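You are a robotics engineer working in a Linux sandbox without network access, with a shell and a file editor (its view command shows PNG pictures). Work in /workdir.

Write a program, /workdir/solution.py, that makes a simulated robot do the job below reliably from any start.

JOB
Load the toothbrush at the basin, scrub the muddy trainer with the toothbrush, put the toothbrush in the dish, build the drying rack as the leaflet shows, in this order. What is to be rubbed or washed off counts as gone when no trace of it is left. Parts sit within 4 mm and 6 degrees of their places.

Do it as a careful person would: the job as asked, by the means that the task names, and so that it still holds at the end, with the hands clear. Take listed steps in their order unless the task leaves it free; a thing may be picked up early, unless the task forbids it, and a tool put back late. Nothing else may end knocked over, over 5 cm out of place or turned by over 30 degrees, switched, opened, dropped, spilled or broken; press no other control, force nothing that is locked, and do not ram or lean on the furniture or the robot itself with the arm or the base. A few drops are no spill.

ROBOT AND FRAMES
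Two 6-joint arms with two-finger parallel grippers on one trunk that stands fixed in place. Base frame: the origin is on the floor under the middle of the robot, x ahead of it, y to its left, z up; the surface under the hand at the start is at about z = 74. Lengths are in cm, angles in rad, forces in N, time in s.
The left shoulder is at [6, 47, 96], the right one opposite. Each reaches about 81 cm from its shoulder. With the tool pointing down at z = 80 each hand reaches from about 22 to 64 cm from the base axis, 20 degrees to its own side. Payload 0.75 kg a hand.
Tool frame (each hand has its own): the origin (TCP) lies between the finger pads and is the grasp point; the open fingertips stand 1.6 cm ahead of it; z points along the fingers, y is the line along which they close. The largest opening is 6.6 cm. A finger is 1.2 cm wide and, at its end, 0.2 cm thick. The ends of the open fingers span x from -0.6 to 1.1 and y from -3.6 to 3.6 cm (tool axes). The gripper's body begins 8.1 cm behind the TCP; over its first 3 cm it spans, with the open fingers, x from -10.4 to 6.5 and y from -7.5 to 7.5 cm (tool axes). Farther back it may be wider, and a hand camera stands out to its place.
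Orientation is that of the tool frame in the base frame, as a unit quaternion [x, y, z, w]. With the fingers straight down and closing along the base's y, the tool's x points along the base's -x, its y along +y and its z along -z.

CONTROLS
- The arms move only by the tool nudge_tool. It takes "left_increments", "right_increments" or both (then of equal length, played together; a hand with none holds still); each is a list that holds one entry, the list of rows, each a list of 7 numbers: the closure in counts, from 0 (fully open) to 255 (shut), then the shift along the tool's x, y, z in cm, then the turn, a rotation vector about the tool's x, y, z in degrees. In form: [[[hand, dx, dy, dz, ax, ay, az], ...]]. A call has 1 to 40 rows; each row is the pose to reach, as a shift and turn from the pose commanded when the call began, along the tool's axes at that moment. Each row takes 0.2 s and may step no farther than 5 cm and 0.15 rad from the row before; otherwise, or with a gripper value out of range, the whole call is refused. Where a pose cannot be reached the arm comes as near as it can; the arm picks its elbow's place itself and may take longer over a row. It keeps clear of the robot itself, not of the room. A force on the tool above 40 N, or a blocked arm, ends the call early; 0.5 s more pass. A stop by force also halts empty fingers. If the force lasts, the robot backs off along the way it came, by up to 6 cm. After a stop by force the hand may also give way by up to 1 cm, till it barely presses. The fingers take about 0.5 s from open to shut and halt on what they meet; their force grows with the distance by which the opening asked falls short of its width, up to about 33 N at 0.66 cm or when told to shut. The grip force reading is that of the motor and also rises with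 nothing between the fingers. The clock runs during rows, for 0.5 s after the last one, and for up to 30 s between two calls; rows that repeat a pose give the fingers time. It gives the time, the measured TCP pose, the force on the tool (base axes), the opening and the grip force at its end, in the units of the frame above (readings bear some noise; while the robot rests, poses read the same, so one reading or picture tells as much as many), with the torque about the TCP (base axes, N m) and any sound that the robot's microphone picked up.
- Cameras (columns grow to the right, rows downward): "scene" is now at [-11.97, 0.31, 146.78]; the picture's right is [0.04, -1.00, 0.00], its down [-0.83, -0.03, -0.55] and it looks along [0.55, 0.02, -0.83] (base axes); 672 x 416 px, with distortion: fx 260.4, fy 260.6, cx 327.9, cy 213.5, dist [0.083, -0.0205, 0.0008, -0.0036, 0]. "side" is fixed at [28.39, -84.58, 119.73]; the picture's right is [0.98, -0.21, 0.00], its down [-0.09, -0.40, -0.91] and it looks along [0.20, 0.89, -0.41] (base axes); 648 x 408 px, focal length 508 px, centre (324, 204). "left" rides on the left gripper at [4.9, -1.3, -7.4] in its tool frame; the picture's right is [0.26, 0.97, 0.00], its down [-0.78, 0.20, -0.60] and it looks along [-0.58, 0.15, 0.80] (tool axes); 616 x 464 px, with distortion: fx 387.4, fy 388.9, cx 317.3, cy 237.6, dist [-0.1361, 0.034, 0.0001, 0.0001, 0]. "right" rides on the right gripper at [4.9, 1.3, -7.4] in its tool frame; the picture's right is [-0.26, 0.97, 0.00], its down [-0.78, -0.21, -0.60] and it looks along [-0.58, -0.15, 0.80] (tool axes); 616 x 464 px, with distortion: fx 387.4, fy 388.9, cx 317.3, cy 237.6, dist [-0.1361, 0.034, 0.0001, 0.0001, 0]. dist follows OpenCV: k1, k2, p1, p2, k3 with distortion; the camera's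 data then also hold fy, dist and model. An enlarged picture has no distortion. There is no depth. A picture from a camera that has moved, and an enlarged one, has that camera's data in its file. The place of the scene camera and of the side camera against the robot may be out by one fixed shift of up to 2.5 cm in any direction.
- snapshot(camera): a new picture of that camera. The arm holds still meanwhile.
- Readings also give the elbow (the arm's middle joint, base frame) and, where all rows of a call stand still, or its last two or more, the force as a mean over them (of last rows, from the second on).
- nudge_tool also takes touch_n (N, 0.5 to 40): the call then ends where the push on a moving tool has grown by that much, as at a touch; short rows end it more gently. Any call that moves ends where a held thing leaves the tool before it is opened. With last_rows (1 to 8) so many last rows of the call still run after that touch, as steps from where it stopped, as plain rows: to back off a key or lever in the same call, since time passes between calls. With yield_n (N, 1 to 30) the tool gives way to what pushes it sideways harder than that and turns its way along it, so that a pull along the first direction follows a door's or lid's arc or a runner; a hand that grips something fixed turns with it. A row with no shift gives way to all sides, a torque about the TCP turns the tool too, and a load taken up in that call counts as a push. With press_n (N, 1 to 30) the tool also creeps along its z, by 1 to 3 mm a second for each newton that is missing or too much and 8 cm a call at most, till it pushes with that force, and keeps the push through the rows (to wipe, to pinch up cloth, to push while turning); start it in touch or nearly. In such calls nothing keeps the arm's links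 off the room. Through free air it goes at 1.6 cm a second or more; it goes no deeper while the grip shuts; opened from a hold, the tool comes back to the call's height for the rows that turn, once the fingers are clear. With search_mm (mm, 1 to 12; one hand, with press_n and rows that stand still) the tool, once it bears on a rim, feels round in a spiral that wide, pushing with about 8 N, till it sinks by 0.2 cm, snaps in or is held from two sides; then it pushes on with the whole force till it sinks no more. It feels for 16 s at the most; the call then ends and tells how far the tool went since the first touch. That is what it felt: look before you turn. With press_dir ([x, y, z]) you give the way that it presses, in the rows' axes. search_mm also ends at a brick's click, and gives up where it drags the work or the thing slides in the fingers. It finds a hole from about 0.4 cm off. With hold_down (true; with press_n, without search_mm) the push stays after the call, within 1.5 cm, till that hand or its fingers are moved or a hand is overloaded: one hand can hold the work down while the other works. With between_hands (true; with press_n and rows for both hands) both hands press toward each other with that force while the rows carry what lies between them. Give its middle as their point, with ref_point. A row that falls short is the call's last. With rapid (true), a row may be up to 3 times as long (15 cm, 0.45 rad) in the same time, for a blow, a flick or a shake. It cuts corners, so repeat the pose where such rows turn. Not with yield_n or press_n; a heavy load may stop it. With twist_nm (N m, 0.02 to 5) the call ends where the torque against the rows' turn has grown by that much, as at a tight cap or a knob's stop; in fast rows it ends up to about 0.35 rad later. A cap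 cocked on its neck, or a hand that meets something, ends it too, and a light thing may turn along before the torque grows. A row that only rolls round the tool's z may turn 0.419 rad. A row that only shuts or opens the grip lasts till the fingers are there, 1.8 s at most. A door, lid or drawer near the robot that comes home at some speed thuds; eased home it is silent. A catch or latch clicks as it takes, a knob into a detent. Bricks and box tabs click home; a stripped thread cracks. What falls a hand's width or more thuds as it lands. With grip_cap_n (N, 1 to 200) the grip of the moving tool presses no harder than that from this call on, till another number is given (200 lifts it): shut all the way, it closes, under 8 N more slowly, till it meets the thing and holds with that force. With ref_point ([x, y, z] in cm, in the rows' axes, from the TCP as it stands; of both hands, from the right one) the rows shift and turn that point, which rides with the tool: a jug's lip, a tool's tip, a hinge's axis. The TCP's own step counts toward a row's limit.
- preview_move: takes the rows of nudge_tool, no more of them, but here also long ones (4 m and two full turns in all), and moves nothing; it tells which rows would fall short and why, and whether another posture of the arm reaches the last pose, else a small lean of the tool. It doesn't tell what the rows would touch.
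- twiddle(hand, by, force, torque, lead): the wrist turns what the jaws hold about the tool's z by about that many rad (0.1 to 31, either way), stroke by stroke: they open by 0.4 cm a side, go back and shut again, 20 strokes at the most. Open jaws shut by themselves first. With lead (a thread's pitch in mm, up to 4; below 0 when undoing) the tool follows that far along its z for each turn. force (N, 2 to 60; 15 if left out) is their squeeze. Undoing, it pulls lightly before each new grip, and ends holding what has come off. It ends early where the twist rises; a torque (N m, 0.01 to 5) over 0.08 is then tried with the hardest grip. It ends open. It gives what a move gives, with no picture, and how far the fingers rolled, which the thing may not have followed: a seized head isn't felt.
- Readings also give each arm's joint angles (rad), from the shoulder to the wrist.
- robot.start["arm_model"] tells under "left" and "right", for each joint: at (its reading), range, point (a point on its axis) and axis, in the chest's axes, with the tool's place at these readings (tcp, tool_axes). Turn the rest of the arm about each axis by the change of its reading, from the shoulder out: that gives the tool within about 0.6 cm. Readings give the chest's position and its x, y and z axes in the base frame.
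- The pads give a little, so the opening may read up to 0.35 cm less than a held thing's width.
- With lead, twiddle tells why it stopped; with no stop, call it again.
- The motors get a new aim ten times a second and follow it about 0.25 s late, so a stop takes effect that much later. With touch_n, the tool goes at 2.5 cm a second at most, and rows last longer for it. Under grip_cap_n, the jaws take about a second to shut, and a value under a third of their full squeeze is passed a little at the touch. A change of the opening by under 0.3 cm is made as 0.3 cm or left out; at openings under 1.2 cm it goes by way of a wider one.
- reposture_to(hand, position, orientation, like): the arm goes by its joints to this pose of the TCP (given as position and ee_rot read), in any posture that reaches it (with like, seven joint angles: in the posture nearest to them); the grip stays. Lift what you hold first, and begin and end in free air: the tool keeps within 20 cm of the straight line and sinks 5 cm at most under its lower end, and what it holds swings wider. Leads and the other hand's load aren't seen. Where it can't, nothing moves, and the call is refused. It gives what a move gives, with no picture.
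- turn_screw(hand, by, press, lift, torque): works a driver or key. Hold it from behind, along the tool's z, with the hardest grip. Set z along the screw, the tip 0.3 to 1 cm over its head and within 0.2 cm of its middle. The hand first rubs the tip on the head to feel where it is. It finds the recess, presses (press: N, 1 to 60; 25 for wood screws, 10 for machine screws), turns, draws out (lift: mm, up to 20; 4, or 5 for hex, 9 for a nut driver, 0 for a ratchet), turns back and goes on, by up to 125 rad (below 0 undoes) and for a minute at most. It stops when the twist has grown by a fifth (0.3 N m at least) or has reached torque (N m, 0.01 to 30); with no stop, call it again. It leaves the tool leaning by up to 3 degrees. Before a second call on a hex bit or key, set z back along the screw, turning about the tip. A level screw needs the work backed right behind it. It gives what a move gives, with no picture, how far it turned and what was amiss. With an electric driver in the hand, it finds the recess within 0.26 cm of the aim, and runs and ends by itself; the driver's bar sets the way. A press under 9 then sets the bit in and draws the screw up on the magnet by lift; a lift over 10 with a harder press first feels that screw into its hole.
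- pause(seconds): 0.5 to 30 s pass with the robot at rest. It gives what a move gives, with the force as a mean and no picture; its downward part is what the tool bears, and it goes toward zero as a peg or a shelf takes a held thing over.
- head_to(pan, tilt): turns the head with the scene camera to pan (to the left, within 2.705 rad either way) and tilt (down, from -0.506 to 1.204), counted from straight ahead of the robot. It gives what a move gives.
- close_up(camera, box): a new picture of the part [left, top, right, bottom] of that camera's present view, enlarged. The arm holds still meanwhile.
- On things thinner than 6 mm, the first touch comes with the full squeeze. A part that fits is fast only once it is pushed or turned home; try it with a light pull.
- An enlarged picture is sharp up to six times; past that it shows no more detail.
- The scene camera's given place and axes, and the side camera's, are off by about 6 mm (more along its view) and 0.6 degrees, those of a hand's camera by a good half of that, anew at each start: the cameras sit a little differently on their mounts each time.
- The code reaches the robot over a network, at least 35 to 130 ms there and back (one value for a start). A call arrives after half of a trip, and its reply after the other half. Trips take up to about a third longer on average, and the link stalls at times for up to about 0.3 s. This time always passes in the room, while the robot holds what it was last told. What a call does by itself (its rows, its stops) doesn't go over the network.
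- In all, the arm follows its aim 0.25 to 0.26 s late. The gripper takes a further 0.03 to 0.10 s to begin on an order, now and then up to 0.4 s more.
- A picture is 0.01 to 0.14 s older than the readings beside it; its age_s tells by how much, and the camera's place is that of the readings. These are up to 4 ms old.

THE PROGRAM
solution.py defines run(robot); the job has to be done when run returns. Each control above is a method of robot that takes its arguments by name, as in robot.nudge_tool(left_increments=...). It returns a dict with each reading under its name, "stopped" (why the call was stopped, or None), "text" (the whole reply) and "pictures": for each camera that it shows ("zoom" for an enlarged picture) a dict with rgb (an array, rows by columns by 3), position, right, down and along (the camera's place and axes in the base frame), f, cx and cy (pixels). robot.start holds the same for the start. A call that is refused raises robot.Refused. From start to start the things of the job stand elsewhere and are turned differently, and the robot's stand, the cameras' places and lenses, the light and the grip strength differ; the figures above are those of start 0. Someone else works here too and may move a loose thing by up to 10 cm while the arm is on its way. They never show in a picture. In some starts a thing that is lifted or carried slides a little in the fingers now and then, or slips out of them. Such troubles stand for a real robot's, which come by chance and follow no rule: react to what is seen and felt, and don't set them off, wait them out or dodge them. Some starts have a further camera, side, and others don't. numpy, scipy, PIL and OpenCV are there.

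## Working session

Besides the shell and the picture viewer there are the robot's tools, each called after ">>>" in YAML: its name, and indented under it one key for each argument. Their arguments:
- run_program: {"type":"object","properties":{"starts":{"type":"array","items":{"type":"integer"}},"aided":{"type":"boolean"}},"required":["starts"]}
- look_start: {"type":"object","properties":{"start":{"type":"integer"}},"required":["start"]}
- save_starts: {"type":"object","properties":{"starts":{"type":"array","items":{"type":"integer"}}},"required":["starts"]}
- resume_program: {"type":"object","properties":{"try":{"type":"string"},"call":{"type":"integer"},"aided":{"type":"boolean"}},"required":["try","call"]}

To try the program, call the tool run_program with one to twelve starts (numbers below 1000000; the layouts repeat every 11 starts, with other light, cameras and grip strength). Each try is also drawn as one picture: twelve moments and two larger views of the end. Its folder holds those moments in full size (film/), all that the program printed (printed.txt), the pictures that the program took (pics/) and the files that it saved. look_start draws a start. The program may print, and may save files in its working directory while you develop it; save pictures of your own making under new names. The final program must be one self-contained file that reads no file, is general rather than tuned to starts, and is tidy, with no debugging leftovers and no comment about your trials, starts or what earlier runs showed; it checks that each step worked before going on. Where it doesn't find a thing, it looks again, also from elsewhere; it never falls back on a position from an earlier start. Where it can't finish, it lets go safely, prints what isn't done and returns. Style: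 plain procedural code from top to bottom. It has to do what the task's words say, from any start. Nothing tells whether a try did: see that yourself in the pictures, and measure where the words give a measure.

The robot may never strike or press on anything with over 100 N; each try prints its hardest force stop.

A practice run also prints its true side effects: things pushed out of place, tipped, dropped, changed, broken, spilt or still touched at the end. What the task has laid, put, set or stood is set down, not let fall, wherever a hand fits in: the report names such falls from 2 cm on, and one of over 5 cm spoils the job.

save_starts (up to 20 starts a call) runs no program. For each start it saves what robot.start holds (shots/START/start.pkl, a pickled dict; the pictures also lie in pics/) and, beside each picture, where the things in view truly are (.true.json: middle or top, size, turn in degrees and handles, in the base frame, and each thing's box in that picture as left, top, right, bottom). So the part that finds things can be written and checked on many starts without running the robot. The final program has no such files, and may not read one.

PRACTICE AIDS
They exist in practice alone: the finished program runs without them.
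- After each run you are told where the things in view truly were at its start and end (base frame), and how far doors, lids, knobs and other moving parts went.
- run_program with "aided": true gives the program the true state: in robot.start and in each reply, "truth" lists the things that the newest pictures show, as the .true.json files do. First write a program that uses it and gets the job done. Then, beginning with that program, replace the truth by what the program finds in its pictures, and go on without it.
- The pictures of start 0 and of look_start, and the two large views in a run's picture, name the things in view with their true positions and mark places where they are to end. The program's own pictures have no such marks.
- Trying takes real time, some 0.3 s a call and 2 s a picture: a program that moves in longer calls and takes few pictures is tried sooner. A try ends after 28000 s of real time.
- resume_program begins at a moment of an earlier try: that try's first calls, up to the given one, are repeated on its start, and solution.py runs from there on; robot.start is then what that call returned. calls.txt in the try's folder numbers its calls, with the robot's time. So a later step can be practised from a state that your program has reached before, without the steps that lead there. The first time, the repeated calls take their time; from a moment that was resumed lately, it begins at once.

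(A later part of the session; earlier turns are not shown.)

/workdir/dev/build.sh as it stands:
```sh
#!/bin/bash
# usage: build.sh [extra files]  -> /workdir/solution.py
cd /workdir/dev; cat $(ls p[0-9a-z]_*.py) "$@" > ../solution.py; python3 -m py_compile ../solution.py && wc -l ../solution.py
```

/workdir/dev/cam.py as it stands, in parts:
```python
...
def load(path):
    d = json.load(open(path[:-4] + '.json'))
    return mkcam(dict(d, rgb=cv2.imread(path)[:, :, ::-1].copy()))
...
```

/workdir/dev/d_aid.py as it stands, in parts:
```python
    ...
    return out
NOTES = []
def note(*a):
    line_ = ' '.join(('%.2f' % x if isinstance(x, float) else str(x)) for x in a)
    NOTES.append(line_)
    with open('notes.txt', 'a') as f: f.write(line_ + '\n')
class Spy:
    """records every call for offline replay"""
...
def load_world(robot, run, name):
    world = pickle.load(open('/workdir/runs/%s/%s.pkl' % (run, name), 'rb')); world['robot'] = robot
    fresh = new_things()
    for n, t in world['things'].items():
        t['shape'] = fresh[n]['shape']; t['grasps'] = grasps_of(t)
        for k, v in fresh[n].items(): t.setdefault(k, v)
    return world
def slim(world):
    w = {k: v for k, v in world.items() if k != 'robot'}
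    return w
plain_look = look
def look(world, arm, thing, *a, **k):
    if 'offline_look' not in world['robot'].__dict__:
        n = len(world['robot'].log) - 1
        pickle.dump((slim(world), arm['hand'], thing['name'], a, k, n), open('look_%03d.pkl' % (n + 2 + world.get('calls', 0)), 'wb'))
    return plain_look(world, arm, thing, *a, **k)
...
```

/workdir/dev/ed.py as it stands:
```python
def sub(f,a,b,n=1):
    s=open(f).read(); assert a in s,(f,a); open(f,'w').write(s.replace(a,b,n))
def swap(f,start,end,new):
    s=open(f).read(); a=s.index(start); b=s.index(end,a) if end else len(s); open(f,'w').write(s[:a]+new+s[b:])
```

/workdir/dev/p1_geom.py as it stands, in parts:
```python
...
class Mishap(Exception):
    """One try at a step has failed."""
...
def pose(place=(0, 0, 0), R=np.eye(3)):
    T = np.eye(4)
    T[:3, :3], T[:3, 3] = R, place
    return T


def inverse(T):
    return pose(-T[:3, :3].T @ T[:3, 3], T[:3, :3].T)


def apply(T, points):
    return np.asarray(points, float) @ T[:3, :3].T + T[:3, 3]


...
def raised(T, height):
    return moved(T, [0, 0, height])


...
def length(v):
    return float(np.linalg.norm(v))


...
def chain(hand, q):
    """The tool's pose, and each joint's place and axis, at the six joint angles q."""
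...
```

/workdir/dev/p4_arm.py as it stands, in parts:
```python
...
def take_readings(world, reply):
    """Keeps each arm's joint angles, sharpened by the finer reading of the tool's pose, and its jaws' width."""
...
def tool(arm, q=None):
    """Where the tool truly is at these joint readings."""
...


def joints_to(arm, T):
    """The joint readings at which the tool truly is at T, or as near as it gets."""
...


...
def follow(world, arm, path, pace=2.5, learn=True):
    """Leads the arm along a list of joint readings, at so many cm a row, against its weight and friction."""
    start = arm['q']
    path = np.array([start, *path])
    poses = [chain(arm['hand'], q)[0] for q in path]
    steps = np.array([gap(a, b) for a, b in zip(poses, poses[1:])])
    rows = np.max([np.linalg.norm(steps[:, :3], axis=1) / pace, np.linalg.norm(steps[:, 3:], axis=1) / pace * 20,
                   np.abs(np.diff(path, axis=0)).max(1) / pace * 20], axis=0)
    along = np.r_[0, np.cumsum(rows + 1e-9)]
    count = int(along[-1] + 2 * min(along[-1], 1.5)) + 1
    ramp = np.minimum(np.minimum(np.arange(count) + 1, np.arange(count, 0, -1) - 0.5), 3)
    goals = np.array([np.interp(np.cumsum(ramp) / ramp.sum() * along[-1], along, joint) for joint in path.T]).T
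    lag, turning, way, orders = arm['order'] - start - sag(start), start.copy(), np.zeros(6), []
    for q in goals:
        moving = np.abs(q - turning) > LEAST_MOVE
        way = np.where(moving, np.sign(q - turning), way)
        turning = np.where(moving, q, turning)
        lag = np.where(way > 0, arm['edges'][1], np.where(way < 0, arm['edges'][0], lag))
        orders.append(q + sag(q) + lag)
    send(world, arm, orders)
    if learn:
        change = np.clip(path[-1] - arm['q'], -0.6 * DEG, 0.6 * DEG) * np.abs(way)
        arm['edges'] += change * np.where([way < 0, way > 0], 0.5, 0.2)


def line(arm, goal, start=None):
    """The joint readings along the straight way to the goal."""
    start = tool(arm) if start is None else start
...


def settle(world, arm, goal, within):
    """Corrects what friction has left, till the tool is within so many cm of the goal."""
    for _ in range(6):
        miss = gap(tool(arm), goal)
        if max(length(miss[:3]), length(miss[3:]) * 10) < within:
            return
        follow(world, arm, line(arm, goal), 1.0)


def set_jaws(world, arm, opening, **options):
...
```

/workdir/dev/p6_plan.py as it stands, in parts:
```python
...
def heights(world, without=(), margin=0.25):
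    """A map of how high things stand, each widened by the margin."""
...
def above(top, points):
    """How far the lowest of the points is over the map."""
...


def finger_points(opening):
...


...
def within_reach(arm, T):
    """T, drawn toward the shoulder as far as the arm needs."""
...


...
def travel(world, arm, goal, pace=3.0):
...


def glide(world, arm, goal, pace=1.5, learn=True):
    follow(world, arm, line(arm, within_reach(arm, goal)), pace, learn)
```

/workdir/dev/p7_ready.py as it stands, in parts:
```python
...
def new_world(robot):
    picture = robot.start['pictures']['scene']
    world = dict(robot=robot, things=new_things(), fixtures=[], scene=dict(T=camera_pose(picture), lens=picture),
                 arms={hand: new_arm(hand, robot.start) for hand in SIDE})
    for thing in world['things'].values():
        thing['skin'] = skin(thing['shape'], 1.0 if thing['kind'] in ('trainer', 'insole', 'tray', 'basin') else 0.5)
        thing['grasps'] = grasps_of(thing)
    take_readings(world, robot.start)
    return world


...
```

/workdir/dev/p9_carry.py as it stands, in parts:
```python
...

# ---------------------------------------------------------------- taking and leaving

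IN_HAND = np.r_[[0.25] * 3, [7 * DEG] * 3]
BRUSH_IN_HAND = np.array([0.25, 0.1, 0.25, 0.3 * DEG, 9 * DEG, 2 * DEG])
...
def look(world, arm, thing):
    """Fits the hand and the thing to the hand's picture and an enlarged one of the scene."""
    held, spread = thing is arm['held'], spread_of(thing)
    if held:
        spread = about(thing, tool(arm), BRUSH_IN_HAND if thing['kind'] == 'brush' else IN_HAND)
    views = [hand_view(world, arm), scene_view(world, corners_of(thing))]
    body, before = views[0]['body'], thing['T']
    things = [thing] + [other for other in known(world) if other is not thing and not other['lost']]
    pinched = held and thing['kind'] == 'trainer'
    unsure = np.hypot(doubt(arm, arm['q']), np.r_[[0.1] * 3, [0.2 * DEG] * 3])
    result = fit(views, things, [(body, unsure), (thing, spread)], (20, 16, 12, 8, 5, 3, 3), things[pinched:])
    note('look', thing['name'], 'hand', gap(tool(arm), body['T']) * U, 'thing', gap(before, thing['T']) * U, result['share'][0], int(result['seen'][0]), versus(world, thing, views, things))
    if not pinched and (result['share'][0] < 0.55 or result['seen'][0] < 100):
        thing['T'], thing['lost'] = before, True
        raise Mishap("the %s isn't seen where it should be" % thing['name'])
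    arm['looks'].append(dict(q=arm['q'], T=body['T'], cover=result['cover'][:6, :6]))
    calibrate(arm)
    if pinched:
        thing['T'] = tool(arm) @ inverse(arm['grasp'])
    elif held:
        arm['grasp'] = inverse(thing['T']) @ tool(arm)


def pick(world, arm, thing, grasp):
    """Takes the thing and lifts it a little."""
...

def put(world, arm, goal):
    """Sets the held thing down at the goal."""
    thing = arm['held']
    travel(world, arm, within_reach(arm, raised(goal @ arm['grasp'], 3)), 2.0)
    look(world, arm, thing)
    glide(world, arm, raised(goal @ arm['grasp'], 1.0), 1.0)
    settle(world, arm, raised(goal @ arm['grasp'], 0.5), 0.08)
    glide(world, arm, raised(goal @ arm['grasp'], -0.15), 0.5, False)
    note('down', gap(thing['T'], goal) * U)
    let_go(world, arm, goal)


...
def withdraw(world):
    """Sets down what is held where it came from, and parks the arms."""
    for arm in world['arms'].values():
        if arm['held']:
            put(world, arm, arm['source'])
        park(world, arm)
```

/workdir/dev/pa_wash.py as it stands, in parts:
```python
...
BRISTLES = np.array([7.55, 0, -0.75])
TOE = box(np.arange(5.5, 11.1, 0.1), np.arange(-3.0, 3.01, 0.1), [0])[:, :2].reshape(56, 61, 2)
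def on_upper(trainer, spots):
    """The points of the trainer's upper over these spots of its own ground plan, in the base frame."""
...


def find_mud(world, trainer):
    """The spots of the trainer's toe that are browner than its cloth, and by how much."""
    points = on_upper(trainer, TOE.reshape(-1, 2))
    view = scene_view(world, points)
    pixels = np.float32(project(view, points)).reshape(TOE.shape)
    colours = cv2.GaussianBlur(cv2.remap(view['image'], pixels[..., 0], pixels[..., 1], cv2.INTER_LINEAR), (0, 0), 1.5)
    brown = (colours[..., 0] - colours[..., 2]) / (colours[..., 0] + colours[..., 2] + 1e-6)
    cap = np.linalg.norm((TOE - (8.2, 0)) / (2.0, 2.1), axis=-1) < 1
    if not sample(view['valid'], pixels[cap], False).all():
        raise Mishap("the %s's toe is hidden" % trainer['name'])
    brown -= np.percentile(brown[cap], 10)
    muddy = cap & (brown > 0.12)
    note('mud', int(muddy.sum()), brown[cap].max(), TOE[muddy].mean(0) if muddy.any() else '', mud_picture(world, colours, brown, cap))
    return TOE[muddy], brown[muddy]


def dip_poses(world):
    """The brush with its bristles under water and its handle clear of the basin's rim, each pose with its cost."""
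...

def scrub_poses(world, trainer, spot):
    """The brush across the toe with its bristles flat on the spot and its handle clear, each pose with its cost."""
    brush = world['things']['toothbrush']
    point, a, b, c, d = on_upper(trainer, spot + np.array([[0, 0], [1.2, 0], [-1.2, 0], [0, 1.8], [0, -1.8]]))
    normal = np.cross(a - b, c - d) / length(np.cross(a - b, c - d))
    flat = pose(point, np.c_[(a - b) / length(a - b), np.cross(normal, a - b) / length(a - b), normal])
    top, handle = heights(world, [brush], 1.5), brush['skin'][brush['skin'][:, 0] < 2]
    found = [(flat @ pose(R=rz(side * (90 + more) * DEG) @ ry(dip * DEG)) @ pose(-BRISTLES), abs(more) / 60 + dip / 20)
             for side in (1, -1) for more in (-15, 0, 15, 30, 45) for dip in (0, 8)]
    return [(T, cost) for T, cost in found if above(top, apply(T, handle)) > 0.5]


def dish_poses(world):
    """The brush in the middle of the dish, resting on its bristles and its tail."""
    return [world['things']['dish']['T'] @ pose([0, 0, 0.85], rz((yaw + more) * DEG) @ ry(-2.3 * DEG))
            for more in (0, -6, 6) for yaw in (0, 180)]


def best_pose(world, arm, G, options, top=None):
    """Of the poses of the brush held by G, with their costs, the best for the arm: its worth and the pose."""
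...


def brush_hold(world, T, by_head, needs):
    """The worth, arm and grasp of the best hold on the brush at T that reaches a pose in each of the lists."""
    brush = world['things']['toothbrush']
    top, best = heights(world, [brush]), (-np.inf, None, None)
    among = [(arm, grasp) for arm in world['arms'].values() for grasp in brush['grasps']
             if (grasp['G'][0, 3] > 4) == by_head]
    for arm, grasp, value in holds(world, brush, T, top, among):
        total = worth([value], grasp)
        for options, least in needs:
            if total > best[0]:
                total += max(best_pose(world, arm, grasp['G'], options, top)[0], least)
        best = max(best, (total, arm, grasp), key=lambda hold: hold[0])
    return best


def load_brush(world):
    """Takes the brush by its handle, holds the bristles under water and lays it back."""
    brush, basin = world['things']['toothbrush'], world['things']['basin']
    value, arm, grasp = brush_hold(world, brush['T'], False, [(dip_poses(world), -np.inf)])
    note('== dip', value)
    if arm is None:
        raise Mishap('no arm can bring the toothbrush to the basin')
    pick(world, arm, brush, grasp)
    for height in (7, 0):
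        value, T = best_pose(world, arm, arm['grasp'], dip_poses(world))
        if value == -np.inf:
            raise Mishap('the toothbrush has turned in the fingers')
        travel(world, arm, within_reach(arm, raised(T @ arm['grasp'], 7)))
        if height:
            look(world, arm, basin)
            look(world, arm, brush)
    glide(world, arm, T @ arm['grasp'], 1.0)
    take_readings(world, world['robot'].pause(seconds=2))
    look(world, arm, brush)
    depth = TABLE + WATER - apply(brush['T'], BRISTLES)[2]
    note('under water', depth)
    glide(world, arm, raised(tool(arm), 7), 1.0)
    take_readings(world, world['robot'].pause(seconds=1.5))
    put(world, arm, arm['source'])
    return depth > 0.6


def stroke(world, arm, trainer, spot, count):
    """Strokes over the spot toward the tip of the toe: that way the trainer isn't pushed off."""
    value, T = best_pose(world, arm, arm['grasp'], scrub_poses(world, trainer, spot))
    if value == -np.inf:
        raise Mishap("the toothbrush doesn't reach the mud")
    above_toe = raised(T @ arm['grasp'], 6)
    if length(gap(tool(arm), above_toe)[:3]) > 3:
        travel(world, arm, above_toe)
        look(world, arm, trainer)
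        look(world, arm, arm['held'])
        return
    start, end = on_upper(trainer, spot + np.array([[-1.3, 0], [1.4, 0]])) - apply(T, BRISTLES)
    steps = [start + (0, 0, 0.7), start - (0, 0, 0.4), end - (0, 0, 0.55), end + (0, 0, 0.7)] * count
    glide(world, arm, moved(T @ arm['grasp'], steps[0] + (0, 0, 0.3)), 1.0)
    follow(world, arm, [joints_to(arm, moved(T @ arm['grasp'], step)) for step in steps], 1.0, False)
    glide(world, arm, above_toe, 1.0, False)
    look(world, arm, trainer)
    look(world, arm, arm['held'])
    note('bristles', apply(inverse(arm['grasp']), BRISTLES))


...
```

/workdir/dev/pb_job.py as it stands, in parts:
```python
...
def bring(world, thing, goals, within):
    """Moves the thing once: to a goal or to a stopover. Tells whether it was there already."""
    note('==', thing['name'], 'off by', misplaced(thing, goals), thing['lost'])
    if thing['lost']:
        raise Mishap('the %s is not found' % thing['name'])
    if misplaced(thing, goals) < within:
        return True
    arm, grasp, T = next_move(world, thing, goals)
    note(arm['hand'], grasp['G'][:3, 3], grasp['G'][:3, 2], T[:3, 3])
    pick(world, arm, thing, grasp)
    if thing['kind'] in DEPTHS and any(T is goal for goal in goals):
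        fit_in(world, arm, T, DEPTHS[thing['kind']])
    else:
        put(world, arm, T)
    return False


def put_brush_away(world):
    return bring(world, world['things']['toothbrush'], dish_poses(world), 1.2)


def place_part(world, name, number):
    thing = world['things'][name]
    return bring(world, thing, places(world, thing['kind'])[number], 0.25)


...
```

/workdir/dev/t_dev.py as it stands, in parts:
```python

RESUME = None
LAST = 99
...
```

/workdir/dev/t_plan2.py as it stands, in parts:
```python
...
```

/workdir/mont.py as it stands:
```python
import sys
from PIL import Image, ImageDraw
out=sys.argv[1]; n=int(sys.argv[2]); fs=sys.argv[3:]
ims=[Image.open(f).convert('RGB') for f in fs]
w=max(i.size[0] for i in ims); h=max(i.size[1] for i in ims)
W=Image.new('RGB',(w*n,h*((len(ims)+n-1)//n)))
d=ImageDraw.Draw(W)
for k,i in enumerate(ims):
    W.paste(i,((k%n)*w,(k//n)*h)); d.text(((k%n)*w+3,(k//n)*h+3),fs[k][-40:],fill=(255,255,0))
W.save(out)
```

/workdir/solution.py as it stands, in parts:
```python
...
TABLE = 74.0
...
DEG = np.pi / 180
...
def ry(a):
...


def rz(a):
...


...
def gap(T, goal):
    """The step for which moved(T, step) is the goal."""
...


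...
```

```bash
cd /workdir/dev && python3 - <<'E'
from ed import *
sub('pa_wash.py',"flat = pose(point, np.c_","flat = pose(point + (0, 0, 1), np.c_")
sub('pa_wash.py',"with its bristles flat on the spot and its handle clear","with its bristles a little over the spot and its handle clear")
sub('pa_wash.py',"if above(top, apply(T, handle)) > 0.5]","if above(top, apply(T, handle)) > 1.5]")
sub('pa_wash.py',"above_toe = raised(T @ arm['grasp'], 6)","above_toe = raised(T @ arm['grasp'], 5)")
E
python3 t_plan2.py | grep -v 'at \[-'; ./build.sh d_aid.py t_dev.py
```

```text
0 -0.45 at [7.3 0.  1.6] z [ 0.  0. -1.] cost 0.20 x -1.0 pick 1.00 | -0.25 yaw 106 dip -7 roll 16 | -0.00 yaw 0 dip -2 roll 0 2s
1 -0.29 at [6.9 0.  1.6] z [ 0.34 -0.   -0.94] cost 0.28 x 0.9 pick 0.92 | -0.00 yaw -85 dip 3 roll -17 | -0.00 yaw 180 dip -2 roll 0 3s
2 -0.55 at [6.6 0.  1.4] z [ 0.57 -0.   -0.82] cost 0.44 x 0.8 pick 0.79 | -0.05 yaw 88 dip -3 roll 17 | -0.00 yaw -179 dip -2 roll 0 2s
3 -0.97 at [7.1 0.  1.7] z [ 0.17  0.   -0.98] cost 0.22 x -1.0 pick 0.64 | -0.62 yaw -84 dip 3 roll -17 | -0.00 yaw 5 dip -2 roll 0 2s
4 -0.24 at [7.  0.  1.7] z [ 0.26  0.   -0.97] cost 0.24 x -1.0 pick 1.00 | -0.00 yaw 100 dip -3 roll 17 | -0.00 yaw 173 dip -2 roll 0 2s
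5 -0.45 at [7.3 0.  1.6] z [ 0.  0. -1.] cost 0.20 x -1.0 pick 1.00 | -0.25 yaw 103 dip -7 roll 16 | -0.00 yaw 0 dip -2 roll 0 2s
6 -0.38 at [6.7 0.  1.5] z [ 0.5  -0.   -0.87] cost 0.38 x 0.9 pick 1.00 | -0.00 yaw 90 dip -3 roll 17 | -0.00 yaw 173 dip -2 roll 0 5s
7 -0.45 at [7.3 0.  1.6] z [ 0.  0. -1.] cost 0.20 x -1.0 pick 0.96 | -0.25 yaw 101 dip -7 roll 16 | -0.00 yaw -3 dip -2 roll 0 2s
8 -0.33 at [6.8 0.  1.5] z [ 0.42 -0.   -0.91] cost 0.33 x 0.9 pick 1.00 | -0.00 yaw -93 dip 3 roll -17 | -0.00 yaw 180 dip -2 roll 0 4s
9 -0.20 at [7.3 0.  1.6] z [ 0.  0. -1.] cost 0.20 x -1.0 pick 0.97 | -0.00 yaw -93 dip 3 roll -17 | -0.00 yaw -21 dip -2 roll 0 1s
10 -1.31 at [6.8 0.  1.7] z [ 0.34  0.   -0.94] cost 0.28 x -0.9 pick 0.83 | -0.00 yaw 85 dip -3 roll 17 | -inf yaw 13 dip -2 roll 0 1s
1757 ../solution.py
```

```bash
cd /workdir/dev && sed -i "s/brush\['skin'\]\[:, 0\] < 2\]/brush['skin'][:, 0] < 0.5]/" pa_wash.py && ./build.sh d_aid.py t_dev.py
```

```text
1757 ../solution.py
```

>>> run_program:
  starts: [0]
  aided: true

```text
start 0: the program ran to its end; ended at 345 s after 204 calls; force stops 0; side effects: brush rest was pushed out of place; picture: runs/021_start0/film.png
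truly, at the start (base frame, cm): toothbrush middle [51.9, 53.9, 76.0], turned 5.0 degrees; basin middle [67.3, 40.6, 77.0], turned -162.0 degrees; muddy trainer middle [35.5, 33.7, 79.3], turned 3.0 degrees; dish top [34.3, 61.7, 74.4], turned -88.0 degrees; rack tray middle [33.9, 10.9, 75.4], turned -89.0 degrees; side frame middle [63.0, 18.8, 74.6], turned 88.0 degrees; cross rail middle [37.3, -8.7, 74.9], turned -2.0 degrees; side frame middle [61.8, -2.9, 74.6], turned 92.0 degrees; cross rail middle [38.0, -15.4, 74.9], turned 0.0 degrees; washed trainer middle [35.0, 45.5, 79.3], turned 0.0 degrees; left washed insole middle [35.8, -23.7, 75.8], turned 1.0 degrees; right washed insole middle [36.0, -35.5, 75.8], turned 1.0 degrees; insole ball middle [44.9, -23.7, 75.8], turned to -0.0 degrees (shut -50.0, open 65.0); insole toe middle [50.2, -24.0, 75.8], turned to 0.0 degrees (shut -50.0, open 65.0); brush rest middle [50.0, 53.7, 75.1], turned -85.0 degrees; insole rest middle [42.4, -29.5, 74.8], turned -89.0 degrees
truly, at the end (base frame, cm): toothbrush middle [56.9, 49.1, 80.3], turned -53.0 degrees; basin middle [67.7, 40.6, 77.0], turned -163.0 degrees; muddy trainer middle [50.7, 50.6, 79.3], turned -45.0 degrees; dish top [35.4, 70.1, 74.4], turned -81.0 degrees; rack tray middle [33.9, 10.9, 75.4], turned -89.0 degrees; side frame middle [63.0, 18.8, 74.6], turned 88.0 degrees; cross rail middle [37.3, -8.7, 74.9], turned -2.0 degrees; side frame middle [61.8, -2.9, 74.6], turned 92.0 degrees; cross rail middle [38.0, -15.4, 74.9], turned 0.0 degrees; washed trainer middle [55.0, 58.7, 79.3], turned -38.0 degrees; left washed insole middle [35.8, -23.7, 75.8], turned 1.0 degrees; right washed insole middle [36.0, -35.5, 75.8], turned 1.0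 degrees; dish middle [35.4, 70.1, 74.8], turned -81.0 degrees
truly, parts that move: insole ball turns from -50 (shut) to 65 (open) degrees: -0 at the start, -0 to -0 on the way, -0 at the end; insole toe turns from -50 (shut) to 65 (open) degrees: 0 at the start, 0 to 0 on the way, 0 at the end; insole ball turns from -50 (shut) to 65 (open) degrees: -0 at the start, -0 to -0 on the way, -0 at the end; insole ball turns from -50 (shut) to 65 (open) degrees: -0 at the start, -0 to -0 on the way, -0 at the end; insole toe turns from -50 (shut) to 65 (open) degrees: 0 at the start, 0 to 0 on the way, 0 at the end; insole toe turns from -50 (shut) to 65 (open) degrees: 0 at the start, 0 to 0 on the way, 0 at the end
Trying again: the right trainer isn't seen where it should be
Trying again: the toothbrush isn't seen where it should be
solution.py:1566: RuntimeWarning: Mean of empty slice.
  middle = spots.mean(0)
  ret = um.true_divide(
solution.py:327: RuntimeWarning: invalid value encountered in cast
  index = np.rint(pixels).astype(int)
Trying again: no arm can bring the toothbrush to the trainer
Trying again: no arm can bring the toothbrush to the trainer
Trying again: no arm can bring the toothbrush to the trainer
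Trying again: no arm can bring the toothbrush to the trainer
Trying again: no arm can bring the toothbrush to the trainer
NOT DONE scrubbing the trainer
```

```bash
cd /workdir/runs/021_start0 && cat printed.txt; cat notes.txt | sed 's/hand \[[^]]*\]//' | grep -v '^localise\|^refit' | cut -c1-190
```

```text
Trying again: the right trainer isn't seen where it should be
Trying again: the toothbrush isn't seen where it should be
solution.py:1566: RuntimeWarning: Mean of empty slice.
  middle = spots.mean(0)
numpy/_core/_methods.py:136: RuntimeWarning: invalid value encountered in divide
  ret = um.true_divide(
solution.py:327: RuntimeWarning: invalid value encountered in cast
  index = np.rint(pixels).astype(int)
Trying again: no arm can bring the toothbrush to the trainer
Trying again: no arm can bring the toothbrush to the trainer
Trying again: no arm can bring the toothbrush to the trainer
Trying again: no arm can bring the toothbrush to the trainer
Trying again: no arm can bring the toothbrush to the trainer
NOT DONE scrubbing the trainer
survey [1.   0.92 0.98 0.96 0.96 0.94 0.93 1.   0.99 1.   1.   1.  ]
mount [-0.12 -0.11 -0.61 -0.    0.   -0.  ] [0.91]
errors [ 1.11  0.62 -0.45 -2.68 -4.25  2.31 -1.76 -0.59 -0.45 -0.24 -0.75]
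mount [-0.19  0.24 -0.15 -0.    0.01  0.  ] [0.89]
errors [ 0.36  0.27  0.08 -0.54 -0.25 -3.25  0.04 -0.73 -0.4   0.23 -0.47]
saved w0 after call 42
== dip -0.23
look toothbrush  thing [-0.1  -0.04  0.    0.    0.   -0.13] 0.98 1079 #46 err [-0.01  0.08  0.03] yaw 4.7/5.0 tilt 0.0/180
at grasp [ 0.03 -0.02  0.03 -0.13 -0.11 -0.1 ]
width 1.06 [-0.01 -0.01  0.06 -0.06 -0.08 -0.02]
look toothbrush  thing [ 0.12  0.04 -0.02  0.03  0.04 -0.16] 0.97 759 #57 err [ 0.04  0.1  -0.12] yaw 4.3/4.0 tilt 0.5/179
look basin  thing [ 0.02 -0.04  0.    0.    0.    0.3 ] 0.94 1006 #60 err [ 0.02  0.09 -3.  ] yaw 0.9/-162.0 tilt 0.0/0
look toothbrush  thing [-0.2  -0.1  -0.05  0.18 -0.17  0.27] 0.97 574 #62 err [-0.06  0.09  0.14] yaw 30.0/30.0 tilt 36.9/143
look toothbrush  thing [-0.07 -0.08  0.14 -1.64 -0.78 -1.12] 0.91 781 #67 err [-0.18  0.12  0.25] yaw -46.9/-46.0 tilt 39.8/139
under water 0.87
look toothbrush  thing [ 0.18  0.05  0.01 -0.36  2.13  0.49] 0.95 776 #72 err [-0.11 -0.    0.01] yaw 5.2/5.0 tilt 2.4/178
down [-0.09  0.05 -0.03 -0.28  0.42  0.27]
saved w1 after call 77
measure toothbrush [ 0.25  0.05  0.    0.   -0.    0.05] 0.94 638 #81 err [0.04 0.13 0.03] yaw 4.7/5.0 tilt 0.0/180
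mud 858 0.47859514 [8.06 0.35] #82
== scrub -0.20
look toothbrush  thing [-0.01  0.    0.    0.   -0.   -0.  ] 0.99 1043 #85 err [0.02 0.13 0.03] yaw 4.7/5.0 tilt 0.0/180
at grasp [-0.   -0.05 -0.06 -0.06  0.18 -0.2 ]
width 1.14 [ 0.01 -0.05 -0.1  -0.15  0.08 -0.28]
look toothbrush  thing [-0.   -0.03  0.07  0.01  0.02  0.25] 0.97 904 #96 err [0.1  0.14 0.01] yaw 4.8/5.0 tilt 0.1/180
look right trainer  thing [-0.01 -0.    0.    0.   -0.    0.01] 0.87 1937 #99 err [0.08 0.07 0.  ] yaw 3.4/3.0 tilt 0.0/0
look toothbrush  thing [-0.06  0.1  -0.15  0.63  0.03  0.14] 0.97 1051 #101 err [ 0.1   0.1  -0.07] yaw 92.7/92.0 tilt 18.1/162
look right trainer  thing [-0.01  0.    0.    0.   -0.    0.13] 0.87 1973 #107 err [0.17 0.07 0.  ] yaw 3.5/3.0 tilt 0.0/0
look toothbrush  thing [-0.06  0.04 -0.16  2.82  0.16 -0.77] 0.98 1041 #109 err [ 0.08  0.21 -0.07] yaw 91.7/92.0 tilt 18.2/160
bristles [-0.36  0.01  2.27]
mud 763 0.3988867 [8.08 0.36] #110
look right trainer  thing [-0.03 -0.01  0.    0.   -0.    0.2 ] 0.87 2024 #116 err [0.14 0.06 0.  ] yaw 3.7/4.0 tilt 0.0/0
look toothbrush  thing [-0.04  0.05 -0.17  2.52  0.15 -0.78] 0.98 1026 #118 err [0.07 0.11 0.03] yaw 92.0/92.0 tilt 18.2/160
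bristles [-0.42 -0.    2.09]
mud 286 0.30528498 [8.88 0.26] #119
look right trainer  thing [-0.01 -0.02  0.    0.   -0.    0.01] 0.89 1964 #125 err [0.13 0.04 0.  ] yaw 3.7/4.0 tilt 0.0/0
look toothbrush  thing [-0.06  0.04 -0.13  1.88  0.13 -0.58] 0.97 1029 #127 err [ 0.1   0.11 -0.01] yaw 92.3/92.0 tilt 17.8/161
bristles [-0.46  0.    1.98]
mud 185 0.24530204 [8.83 0.09] #128
look right trainer  thing [-0.05 -0.02  0.    0.   -0.    0.31] 0.87 2046 #134 err [0.08 0.01 0.  ] yaw 4.0/4.0 tilt 0.0/0
look toothbrush  thing [-0.05  0.03 -0.18  2.23  0.14 -0.77] 0.98 1019 #136 err [ 0.08  0.1  -0.04] yaw 91.6/92.0 tilt 19.4/159
bristles [-0.5  -0.    1.84]
mud 0 0.07561204  #137
look right trainer  thing [ 0.01  0.02  0.    0.   -0.   -0.14] 0.88 2008 #142 err [0.09 0.03 0.  ] yaw 3.9/4.0 tilt 0.0/0
look toothbrush  thing [-0.07 -0.   -0.19  2.71  0.2  -0.73] 0.99 1019 #144 err [ 0.06  0.12 -0.01] yaw 94.6/95.0 tilt 16.0/163
bristles [-0.53  0.01  1.67]
mud 0 0.06957561  #145
look right trainer  thing [-0.06 -0.03  0.    0.   -0.    0.46] 0.89 1977 #150 err [0.13 0.01 0.  ] yaw 4.3/4.0 tilt 0.0/0
look toothbrush  thing [-0.14  0.1  -0.36  3.72  0.24 -1.32] 0.97 1019 #152 err [0.03 0.1  0.06] yaw 90.5/90.0 tilt 20.8/159
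bristles [-0.59  0.    1.51]
mud 0 0.07452127  #153
look right trainer  thing [ 0.04 -0.02 -0.    0.    0.   -0.  ] 0.01 1503 #162 err [-15.93 -16.61   0.  ] yaw 4.3/-46.0 tilt 0.0/0
MISHAP the right trainer isn't seen where it should be
look toothbrush  thing [ 0.07  0.13  0.2   1.41  1.76 -1.32] 0.53 841 #165 err [-2.7  -0.2  -3.33] yaw -43.1/-45.0 tilt 11.6/173
MISHAP the toothbrush isn't seen where it should be
look toothbrush  thing [ 0.19  0.15  0.66  3.31  3.75 -1.92] 0.59 749 #168 err [ 0.03 -0.28 -0.73] yaw -43.6/-44.0 tilt 9.5/170
down [-4.63  6.2  -4.17 11.93  6.83 50.15]
measure basin [ 0.4  -0.01  0.    0.   -0.    0.05] 0.81 696 #183 err [ 0.02  0.08 -3.  ] yaw 0.9/-163.0 tilt 0.0/0
measure dish [-0.27  0.65  0.    0.   -0.    3.68] 0.13 916 #184 err [-1.34 -7.64 -0.8 ] yaw 5.5/-81.0 tilt 0.0/0
measure toothbrush [-0.15 -0.07 -0.   -0.    0.    0.27] 0.08 643 #185 err [-4.93  4.86 -4.27] yaw 5.0/-53.0 tilt 0.0/175
measure left trainer [ 0.03  0.03  0.    0.    0.   -0.05] 0.03 1013 #186 err [-19.85 -13.13   0.  ] yaw 0.1/-38.0 tilt 0.0/0
measure right trainer [0. 0. 0. 0. 0. 0.] 0.00 1034 #187 err [-15.27 -16.89   0.  ] yaw 4.3/-45.0 tilt 0.0/0
search dish 0.79 [ 1.49  8.7   0.    0.    0.   10.15]
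measure dish [-0.37 -0.26 -0.   -0.   -0.   -2.85] 0.95 1000 #188 err [ 0.05  0.15 -0.8 ] yaw 9.1/-81.0 tilt 0.0/0
search toothbrush 0.11 [-30.71 -80.73  -0.     0.     0.   -94.7 ]
search left trainer 0.61 [ 19.95  12.71  -0.     0.     0.   -38.12]
measure left trainer [ 0.09  0.49  0.   -0.   -0.   -0.01] 0.58 1033 #189 err [0.17 0.04 0.  ] yaw -38.0/-38.0 tilt 0.0/0
search right trainer 0.22 [ 15.89  17.29  -0.     0.     0.   -48.34]
measure right trainer [-0.56 -0.43 -0.   -0.   -0.   -0.54] 0.89 731 #190 err [ 0.07 -0.02 -0.  ] yaw -44.5/-45.0 tilt 0.0/0
mud 0 0.070127785  #191
== scrub -inf
MISHAP no arm can bring the toothbrush to the trainer
measure dish [-0.   -0.    0.    0.   -0.   -0.01] 0.97 963 #193 err [ 0.05  0.14 -0.8 ] yaw 9.1/-81.0 tilt 0.0/0
measure toothbrush [-0.65 -0.39 -0.   -0.    0.   -0.93] 0.15 353 #194 err [-5.43  4.54 -4.27] yaw 3.8/-53.0 tilt 0.0/175
search toothbrush 0.11 [-30.71 -80.73  -0.     0.     0.   -94.7 ]
mud 0 0.06974521  #195
== scrub -inf
MISHAP no arm can bring the toothbrush to the trainer
measure toothbrush [-0.67 -0.4  -0.   -0.    0.   -0.74] 0.15 335 #197 err [-5.45  4.53 -4.27] yaw 4.0/-53.0 tilt 0.0/175
search toothbrush 0.11 [-30.71 -80.73  -0.     0.     0.   -94.7 ]
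mud 0 0.07076505  #198
== scrub -inf
MISHAP no arm can bring the toothbrush to the trainer
measure toothbrush [-0.15 -0.08 -0.   -0.    0.   -0.21] 0.12 376 #200 err [-4.92  4.85 -4.27] yaw 4.5/-53.0 tilt 0.0/175
search toothbrush 0.11 [-30.71 -80.73  -0.     0.     0.   -94.7 ]
mud 0 0.07175261  #201
== scrub -inf
MISHAP no arm can bring the toothbrush to the trainer
measure toothbrush [-0.1  -0.09 -0.   -0.    0.   -0.11] 0.08 375 #203 err [-4.88  4.84 -4.27] yaw 4.6/-53.0 tilt 0.0/175
search toothbrush 0.11 [-30.71 -80.73  -0.     0.     0.   -94.7 ]
mud 0 0.07178545  #204
== scrub -inf
MISHAP no arm can bring the toothbrush to the trainer
```

```bash
cd /workdir/dev && python3 - <<'E'
exec(open('/workdir/dev/replay.py').read())
log=pickle.load(open('/workdir/runs/021_start0/log.pkl','rb'))
for n in range(153,164):
    name,k,r=log[n]
    print(n,name,len(k.get('left_increments',[[]])[0]),r['time'],r['left_position'],r['left_joint angles'],r['stopped'])
E
cd ../runs/021_start0; python3 /workdir/mont.py /workdir/m.png 8 mud_0*.png mud_1[0-5]*.png; ls -la --time-style=full-iso look_*.jpg w*.pkl | awk '{print $7,$9}' | sort | cut -c1-8,19- | tr '\n' ' '; du -sh .
```

```text
19:09:42 w0.pkl 19:09:51 look_046.jpg 19:10:00 look_057.jpg 19:10:05 look_060.jpg 19:10:07 look_062.jpg 19:10:20 look_067.jpg 19:10:32 look_072.jpg 19:10:38 w1.pkl 19:10:42 look_081.jpg 19:10:46 look_085.jpg 19:10:56 look_096.jpg 19:11:01 look_099.jpg 19:11:03 look_101.jpg 19:11:22 look_107.jpg 19:11:24 look_109.jpg 19:11:45 look_116.jpg 19:11:47 look_118.jpg 19:12:06 look_125.jpg 19:12:08 look_127.jpg 19:12:27 look_134.jpg 19:12:29 look_136.jpg 19:12:47 look_142.jpg 19:12:49 look_144.jpg 19:13:05 look_150.jpg 19:13:06 look_152.jpg 19:14:12 look_162.jpg 19:14:18 look_165.jpg 19:14:21 look_168.jpg 19:15:18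 look_183.jpg 19:15:18 look_184.jpg 19:15:19 look_185.jpg 19:15:19 look_186.jpg 19:15:20 look_187.jpg 19:15:21 look_188.jpg 19:15:23 look_189.jpg 19:15:24 look_190.jpg 19:15:26 look_193.jpg 19:15:26 look_194.jpg 19:15:29 look_197.jpg 19:15:32 look_200.jpg 19:15:34 look_203.jpg 277M	.Traceback (most recent call last):
  File "<stdin>", line 5, in <module>
KeyError: 'time'
```

View /workdir/m.png

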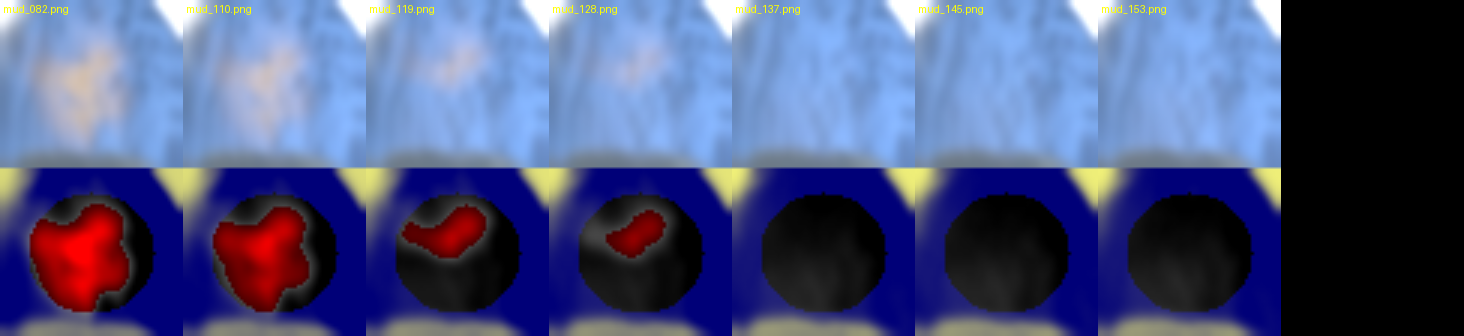

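```bash
cd /workdir/dev && python3 - <<'E'
exec(open('/workdir/dev/replay.py').read())
log=pickle.load(open('/workdir/runs/021_start0/log.pkl','rb'))
for n in range(146,164):
    name,k,r=log[n]
    if 'time' in r: print(n,name,len(k.get('left_increments',[[]])[0]),r['time'],r['left_position'],r['left_joint angles'],r['stopped'])
E
du -sh /workdir/runs/021_start0/* | sort -h | tail -4; df -h /workdir | tail -1
```

```text
146 nudge_tool 9 210.8 [43.72, 33.78, 82.27] [0.216, 0.588, 0.0, 1.592, 0.253, 1.314, 1.751] None
147 nudge_tool 33 218.1 [46.84, 33.81, 81.13] [0.204, 0.695, 0.0, 1.431, 0.239, 1.368, 1.756] None
148 nudge_tool 9 220.5 [45.11, 33.66, 86.89] [0.213, 0.553, 0.0, 1.477, 0.241, 1.464, 1.782] None
154 nudge_tool 40 230.3 [43.7, 34.19, 84.6] [0.29, 0.435, 0.0, 1.719, 0.084, 1.157, 2.382] None
155 nudge_tool 40 238.9 [43.63, 34.04, 84.65] [0.293, 0.431, 0.0, 1.721, 0.084, 1.155, 0.398] None
156 nudge_tool 40 247.5 [43.59, 34.02, 84.75] [0.297, 0.429, 0.0, 1.721, 0.079, 1.157, -1.576] None
157 nudge_tool 40 254.3 [43.73, 34.09, 84.78] [0.298, 0.428, 0.0, 1.723, 0.07, 1.15, -3.06] None
158 nudge_tool 19 258.8 [43.58, 34.37, 84.3] [0.365, 0.454, 0.0, 1.7, -0.084, 1.189, -2.171] None
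159 nudge_tool 40 267.4 [46.16, 33.83, 83.39] [0.349, 0.546, 0.0, 1.573, -0.073, 1.229, -2.19] None
160 nudge_tool 10 270.1 [44.55, 34.73, 89.08] [0.347, 0.398, 0.0, 1.611, -0.082, 1.328, -2.213] None
163 nudge_tool 31 276.0 [59.36, 44.17, 82.22] [0.028, 1.248, 0.0, 0.288, 0.072, 1.96, -0.761] None
5.2M	/workdir/runs/021_start0/w0.pkl
5.2M	/workdir/runs/021_start0/w1.pkl
39M	/workdir/runs/021_start0/pics
92M	/workdir/runs/021_start0/log.pkl
/dev/vda        252G  2.8G   79G   4% /
```

```bash
cd /workdir/dev && python3 - <<'E'
from ed import *
sub('p4_arm.py','''    poses = [chain(arm['hand'], q)[0] for q in path]
''','''    if np.abs(np.diff(path, axis=0)).max() > 0.8:
        raise Mishap("the %s arm's joints don't allow that way" % arm['hand'])
    poses = [chain(arm['hand'], q)[0] for q in path]
''')
sub('p6_plan.py','''    follow(world, arm, line(arm, within_reach(arm, goal)), pace, learn)''','''    """A short, straight move."""
    if length(gap(tool(arm), goal)[3:]) > 25 * DEG:
        raise Mishap('the %s hand is turned too far from its aim' % arm['hand'])
    follow(world, arm, line(arm, within_reach(arm, goal)), pace, learn)''')
sub('p4_arm.py','''        if max(length(miss[:3]), length(miss[3:]) * 10) < within:
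            return
''','''        if max(length(miss[:3]), length(miss[3:]) * 10) < within:
            return
        if length(miss[3:]) > 25 * DEG:
            raise Mishap('the %s hand is turned too far from its aim' % arm['hand'])
''')
swap('pa_wash.py','def scrub_poses','def dish_poses','''def scrub_poses(world, trainer, spot):
    """The brush across the toe with its bristles a little over the spot and its handle clear, each pose with its cost."""
    brush = world['things']['toothbrush']
    point, ahead, behind = apply(inverse(trainer['T']), on_upper(trainer, spot + np.array([[0, 0], [1.2, 0], [-1.2, 0]])))
    sloping = trainer['T'] @ pose(point + (0, 0, 1), ry(np.arctan2(behind[2] - ahead[2], 2.4)))
    top, handle = heights(world, [brush], 1.5), brush['skin'][brush['skin'][:, 0] < 0.5]
    found = [(sloping @ pose(R=rz(side * (90 + more) * DEG)) @ pose(-BRISTLES), abs(more) / 60 + 0.1 * (side < 0))
             for side in (1, -1) for more in (-15, 0, 15, 30, 45)]
    return [(T, cost) for T, cost in found if above(top, apply(T, handle)) > 1.5]


''')
swap('pa_wash.py','def load_brush',None,'''def load_brush(world):
    """Takes the brush by its handle, holds the bristles under water and lays it back."""
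    brush, basin = at_hand(world, 'toothbrush'), at_hand(world, 'basin')
    _, arm, grasp = brush_hold(world, brush['T'], False, [(dip_poses(world), -np.inf)])
    if arm is None:
        raise Mishap('no arm can bring the toothbrush to the basin')
    pick(world, arm, brush, grasp)
    in_basin = inverse(pose(basin['T'][:3, 3])) @ reached(world, arm, dip_poses(world))
    travel(world, arm, within_reach(arm, raised(pose(basin['T'][:3, 3]) @ in_basin @ arm['grasp'], 7)))
    look(world, arm, basin)
    look(world, arm, brush)
    goal = reached(world, arm, [(pose(basin['T'][:3, 3]) @ in_basin, 0)]) @ arm['grasp']
    glide(world, arm, raised(goal, 6), 1.0)
    glide(world, arm, goal, 1.0)
    take_readings(world, world['robot'].pause(seconds=2))
    look(world, arm, brush)
    world['wet'] = apply(brush['T'], BRISTLES)[2] < TABLE + WATER - 0.6
    note('under water', TABLE + WATER - apply(brush['T'], BRISTLES)[2])
    glide(world, arm, raised(tool(arm), 7), 1.0)
    take_readings(world, world['robot'].pause(seconds=1.5))
    put(world, arm, arm['source'])
    return world['wet']


def stroke(world, arm, trainer, spot, R):
    """Strokes over the spot, the tool turned as R, toward the tip of the toe: that way the trainer isn't pushed off."""
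    start, end = on_upper(trainer, spot + np.array([[-1.3, 0], [1.4, 0]])) - R @ apply(inverse(arm['grasp']), BRISTLES)
    places = [start + (0, 0, 0.7), start - (0, 0, 0.35), end - (0, 0, 0.55), end + (0, 0, 0.7)] * 6
    glide(world, arm, pose(start + (0, 0, 1), R), 1.0)
    follow(world, arm, [joints_to(arm, pose(place, R)) for place in places], 1.0, False)
    glide(world, arm, pose(start + (0, 0, 6), R), 1.0, False)


def scrub(world):
    """Takes the wet brush by its head, where it can press, and scrubs till no mud is left, and then a little more."""
    brush, trainer = at_hand(world, 'toothbrush'), at_hand(world, 'right trainer')
    if not world['wet']:
        load_brush(world)
        return False
    if 'patch' not in world:
        spots = find_mud(world, trainer)
        if not len(spots):
            raise Mishap('no mud is seen on the trainer')
        world['patch'], world['finish'] = spots.mean(0), [(0.7, 0), (0, 0)]
    needs = [(scrub_poses(world, trainer, world['patch']), -np.inf), ([(T, 0) for T in dish_poses(world)], -1)]
    _, arm, grasp = brush_hold(world, brush['T'], True, needs)
    if arm is None:
        raise Mishap('no arm can bring the toothbrush to the trainer')
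    pick(world, arm, brush, grasp)
    T = reached(world, arm, scrub_poses(world, trainer, world['patch']))
    travel(world, arm, raised(T @ arm['grasp'], 5))
    R = (T @ arm['grasp'])[:3, :3]
    for bout in range(10):
        look(world, arm, trainer)
        look(world, arm, brush)
        spots = find_mud(world, trainer)
        if not len(spots) and not world['finish']:
            value, T = best_pose(world, arm, arm['grasp'], [(T, 0) for T in dish_poses(world)])
            put(world, arm, T if value > -np.inf else arm['source'])
            return True
        bare = apply(arm['grasp'], finger_points(arm['width']))[:, 2].min() - BRISTLES[2]
        note('bare', bare, gap(T, brush['T'])[3:] / DEG)
        if bare < 0.25 or length(gap(T, brush['T'])[3:]) > 15 * DEG:
            break
        stroke(world, arm, trainer, spots.mean(0) if len(spots) else world['patch'] + world['finish'].pop(), R)
    else:
        world['wet'] = False
    put(world, arm, arm['source'])
    return False
''')
sub('pa_wash.py',"def brush_hold",'''def reached(world, arm, options):
    """The best of these poses for the brush as it is held."""
    value, T = best_pose(world, arm, arm['grasp'], options)
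    if value == -np.inf:
        raise Mishap("the toothbrush doesn't get there as it is held")
    return T


def brush_hold''')
sub('pa_wash.py','''    """The spots of the trainer's toe that are browner than its cloth, and by how much."""''','''    """The spots of the trainer's toe that are browner than its cloth."""''')
sub('pa_wash.py',"    return TOE[muddy], brown[muddy]","    return TOE[muddy]")
sub('p9_carry.py','''

# ---------------------------------------------------------------- taking and leaving''','''

def at_hand(world, name):
    thing = world['things'][name]
    if thing['lost']:
        raise Mishap('the %s is not found' % name)
    return thing


# ---------------------------------------------------------------- taking and leaving''')
sub('p9_carry.py','''def put(world, arm, goal):
    """Sets the held thing down at the goal."""
    thing = arm['held']
    travel(world, arm, within_reach(arm, raised(goal @ arm['grasp'], 3)), 2.0)
    look(world, arm, thing)
''','''def put(world, arm, goal, blind=False):
    """Sets the held thing down at the goal."""
    thing = arm['held']
    travel(world, arm, within_reach(arm, raised(goal @ arm['grasp'], 3)), 2.0)
    try:
        look(world, arm, thing)
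    except Mishap:
        if not blind:
            raise
''')
sub('p9_carry.py',"put(world, arm, arm['source'])\n        park","put(world, arm, arm['source'], True)\n        park")
sub('p9_carry.py',"    arm['looks'].append(dict(q=arm['q'], T=body['T'], cover=result['cover'][:6, :6]))","    thing['lost'] = False\n    arm['looks'].append(dict(q=arm['q'], T=body['T'], cover=result['cover'][:6, :6]))")
sub('p7_ready.py',"fixtures=[], scene","fixtures=[], wet=False,\n                 scene")
sub('pb_job.py','''    if thing['lost']:
        raise Mishap('the %s is not found' % thing['name'])
''','')
sub('pb_job.py',"    return bring(world, world['things']['toothbrush'], dish_poses(world), 1.2)","    at_hand(world, 'dish')\n    return bring(world, at_hand(world, 'toothbrush'), dish_poses(world), 1.2)")
sub('pb_job.py',"    thing = world['things'][name]\n","    thing, _ = at_hand(world, name), at_hand(world, 'tray')\n")
s=open('d_aid.py').read()
s=s.replace("""    w = {k: v for k, v in world.items() if k != 'robot'}
    return w""","""    w = {k: v for k, v in world.items() if k not in ('robot', 'view')}
    w['things'] = {n: {k: v for k, v in t.items() if k not in ('grasps', 'shape', 'skin')} for n, t in world['things'].items()}
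    w['arms'] = {h: dict(a, held=a['held'] and w['things'][a['held']['name']]) for h, a in world['arms'].items()}
    w['scene'] = dict(world['scene'], lens=dict(world['scene']['lens'], rgb=np.zeros(world['scene']['lens']['rgb'].shape[:2] + (0,))))
    return w""")
s=s.replace("    for n, t in world['things'].items():\n        t['shape']","    world.setdefault('wet', True)\n    for n, t in world['things'].items():\n        t['shape']")
s=s.replace("with open('notes.txt', 'a') as f: f.write(line_ + '\\n')","with open('notes.txt', 'a') as f: f.write('%4d ' % (time.time() - T0) + line_ + '\\n')").replace("NOTES = []","NOTES = []; T0 = time.time()")
open('d_aid.py','w').write(s)
sub('t_dev.py',"RESUME = None","RESUME = ('021_start0', 'w1')")
E
cat > n.sh <<'E'
#!/bin/bash
# notes of a run, shortened
cd /workdir/runs/$1*${2:+_start$2}; grep -v Warn printed.txt; cat notes.txt | sed 's/hand \[[^]]*\]//; s/  */ /g' | grep -v ' localise\| refit' | cut -c1-170
E
chmod +x n.sh; ./build.sh d_aid.py t_dev.py
```

```text
1785 ../solution.py
```

>>> resume_program:
  try: "021_start0"
  call: 77
  aided: true

```text
start 0: the program ran to its end; ended at 495 s after 287 calls; force stops 0; side effects: none; picture: runs/022_start0/film.png
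truly, at the start (base frame, cm): toothbrush middle [51.9, 53.9, 76.0], turned 5.0 degrees; basin middle [67.3, 40.6, 77.0], turned -162.0 degrees; muddy trainer middle [35.5, 33.7, 79.3], turned 3.0 degrees; dish top [34.3, 61.7, 74.4], turned -88.0 degrees; rack tray middle [33.9, 10.9, 75.4], turned -89.0 degrees; side frame middle [63.0, 18.8, 74.6], turned 88.0 degrees; cross rail middle [37.3, -8.7, 74.9], turned -2.0 degrees; side frame middle [61.8, -2.9, 74.6], turned 92.0 degrees; cross rail middle [38.0, -15.4, 74.9], turned 0.0 degrees; washed trainer middle [35.0, 45.5, 79.3], turned 0.0 degrees; left washed insole middle [35.8, -23.7, 75.8], turned 1.0 degrees; right washed insole middle [36.0, -35.5, 75.8], turned 1.0 degrees; insole ball middle [44.9, -23.7, 75.8], turned to -0.0 degrees (shut -50.0, open 65.0); insole toe middle [50.2, -24.0, 75.8], turned to 0.0 degrees (shut -50.0, open 65.0); brush rest middle [50.0, 53.7, 75.1], turned -85.0 degrees; insole rest middle [42.4, -29.5, 74.8], turned -89.0 degrees
truly, at the end (base frame, cm): toothbrush middle [52.0, 54.5, 76.0], turned 6.0 degrees; basin middle [67.3, 40.6, 77.0], turned -162.0 degrees; muddy trainer middle [35.3, 33.7, 79.3], turned 4.0 degrees; dish top [34.3, 61.7, 74.4], turned -88.0 degrees; rack tray middle [33.9, 10.9, 75.4], turned -89.0 degrees; side frame middle [63.0, 18.8, 74.6], turned 88.0 degrees; cross rail middle [37.3, -8.7, 74.9], turned -2.0 degrees; side frame middle [61.8, -2.9, 74.6], turned 92.0 degrees; cross rail middle [38.0, -15.4, 74.9], turned 0.0 degrees; washed trainer middle [35.0, 45.5, 79.3], turned 0.0 degrees; left washed insole middle [35.8, -23.7, 75.8], turned 1.0 degrees; right washed insole middle [36.0, -35.5, 75.8], turned 1.0 degrees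; dish middle [34.3, 61.7, 74.8], turned -88.0 degrees; brush rest middle [50.0, 53.7, 75.1], turned -85.0 degrees
truly, parts that move: insole ball turns from -50 (shut) to 65 (open) degrees: -0 at the start, -0 to -0 on the way, -0 at the end; insole toe turns from -50 (shut) to 65 (open) degrees: 0 at the start, 0 to 0 on the way, 0 at the end; insole ball turns from -50 (shut) to 65 (open) degrees: -0 at the start, -0 to -0 on the way, -0 at the end; insole ball turns from -50 (shut) to 65 (open) degrees: -0 at the start, -0 to -0 on the way, -0 at the end; insole toe turns from -50 (shut) to 65 (open) degrees: 0 at the start, 0 to 0 on the way, 0 at the end; insole toe turns from -50 (shut) to 65 (open) degrees: 0 at the start, 0 to 0 on the way, 0 at the end
Trying again: the toothbrush isn't seen where it should be
Trying again: the toothbrush isn't seen where it should be
Trying again: the toothbrush isn't seen where it should be
Trying again: the toothbrush isn't seen where it should be
Trying again: the toothbrush isn't seen where it should be
Trying again: the toothbrush isn't seen where it should be
NOT DONE scrubbing the trainer
```

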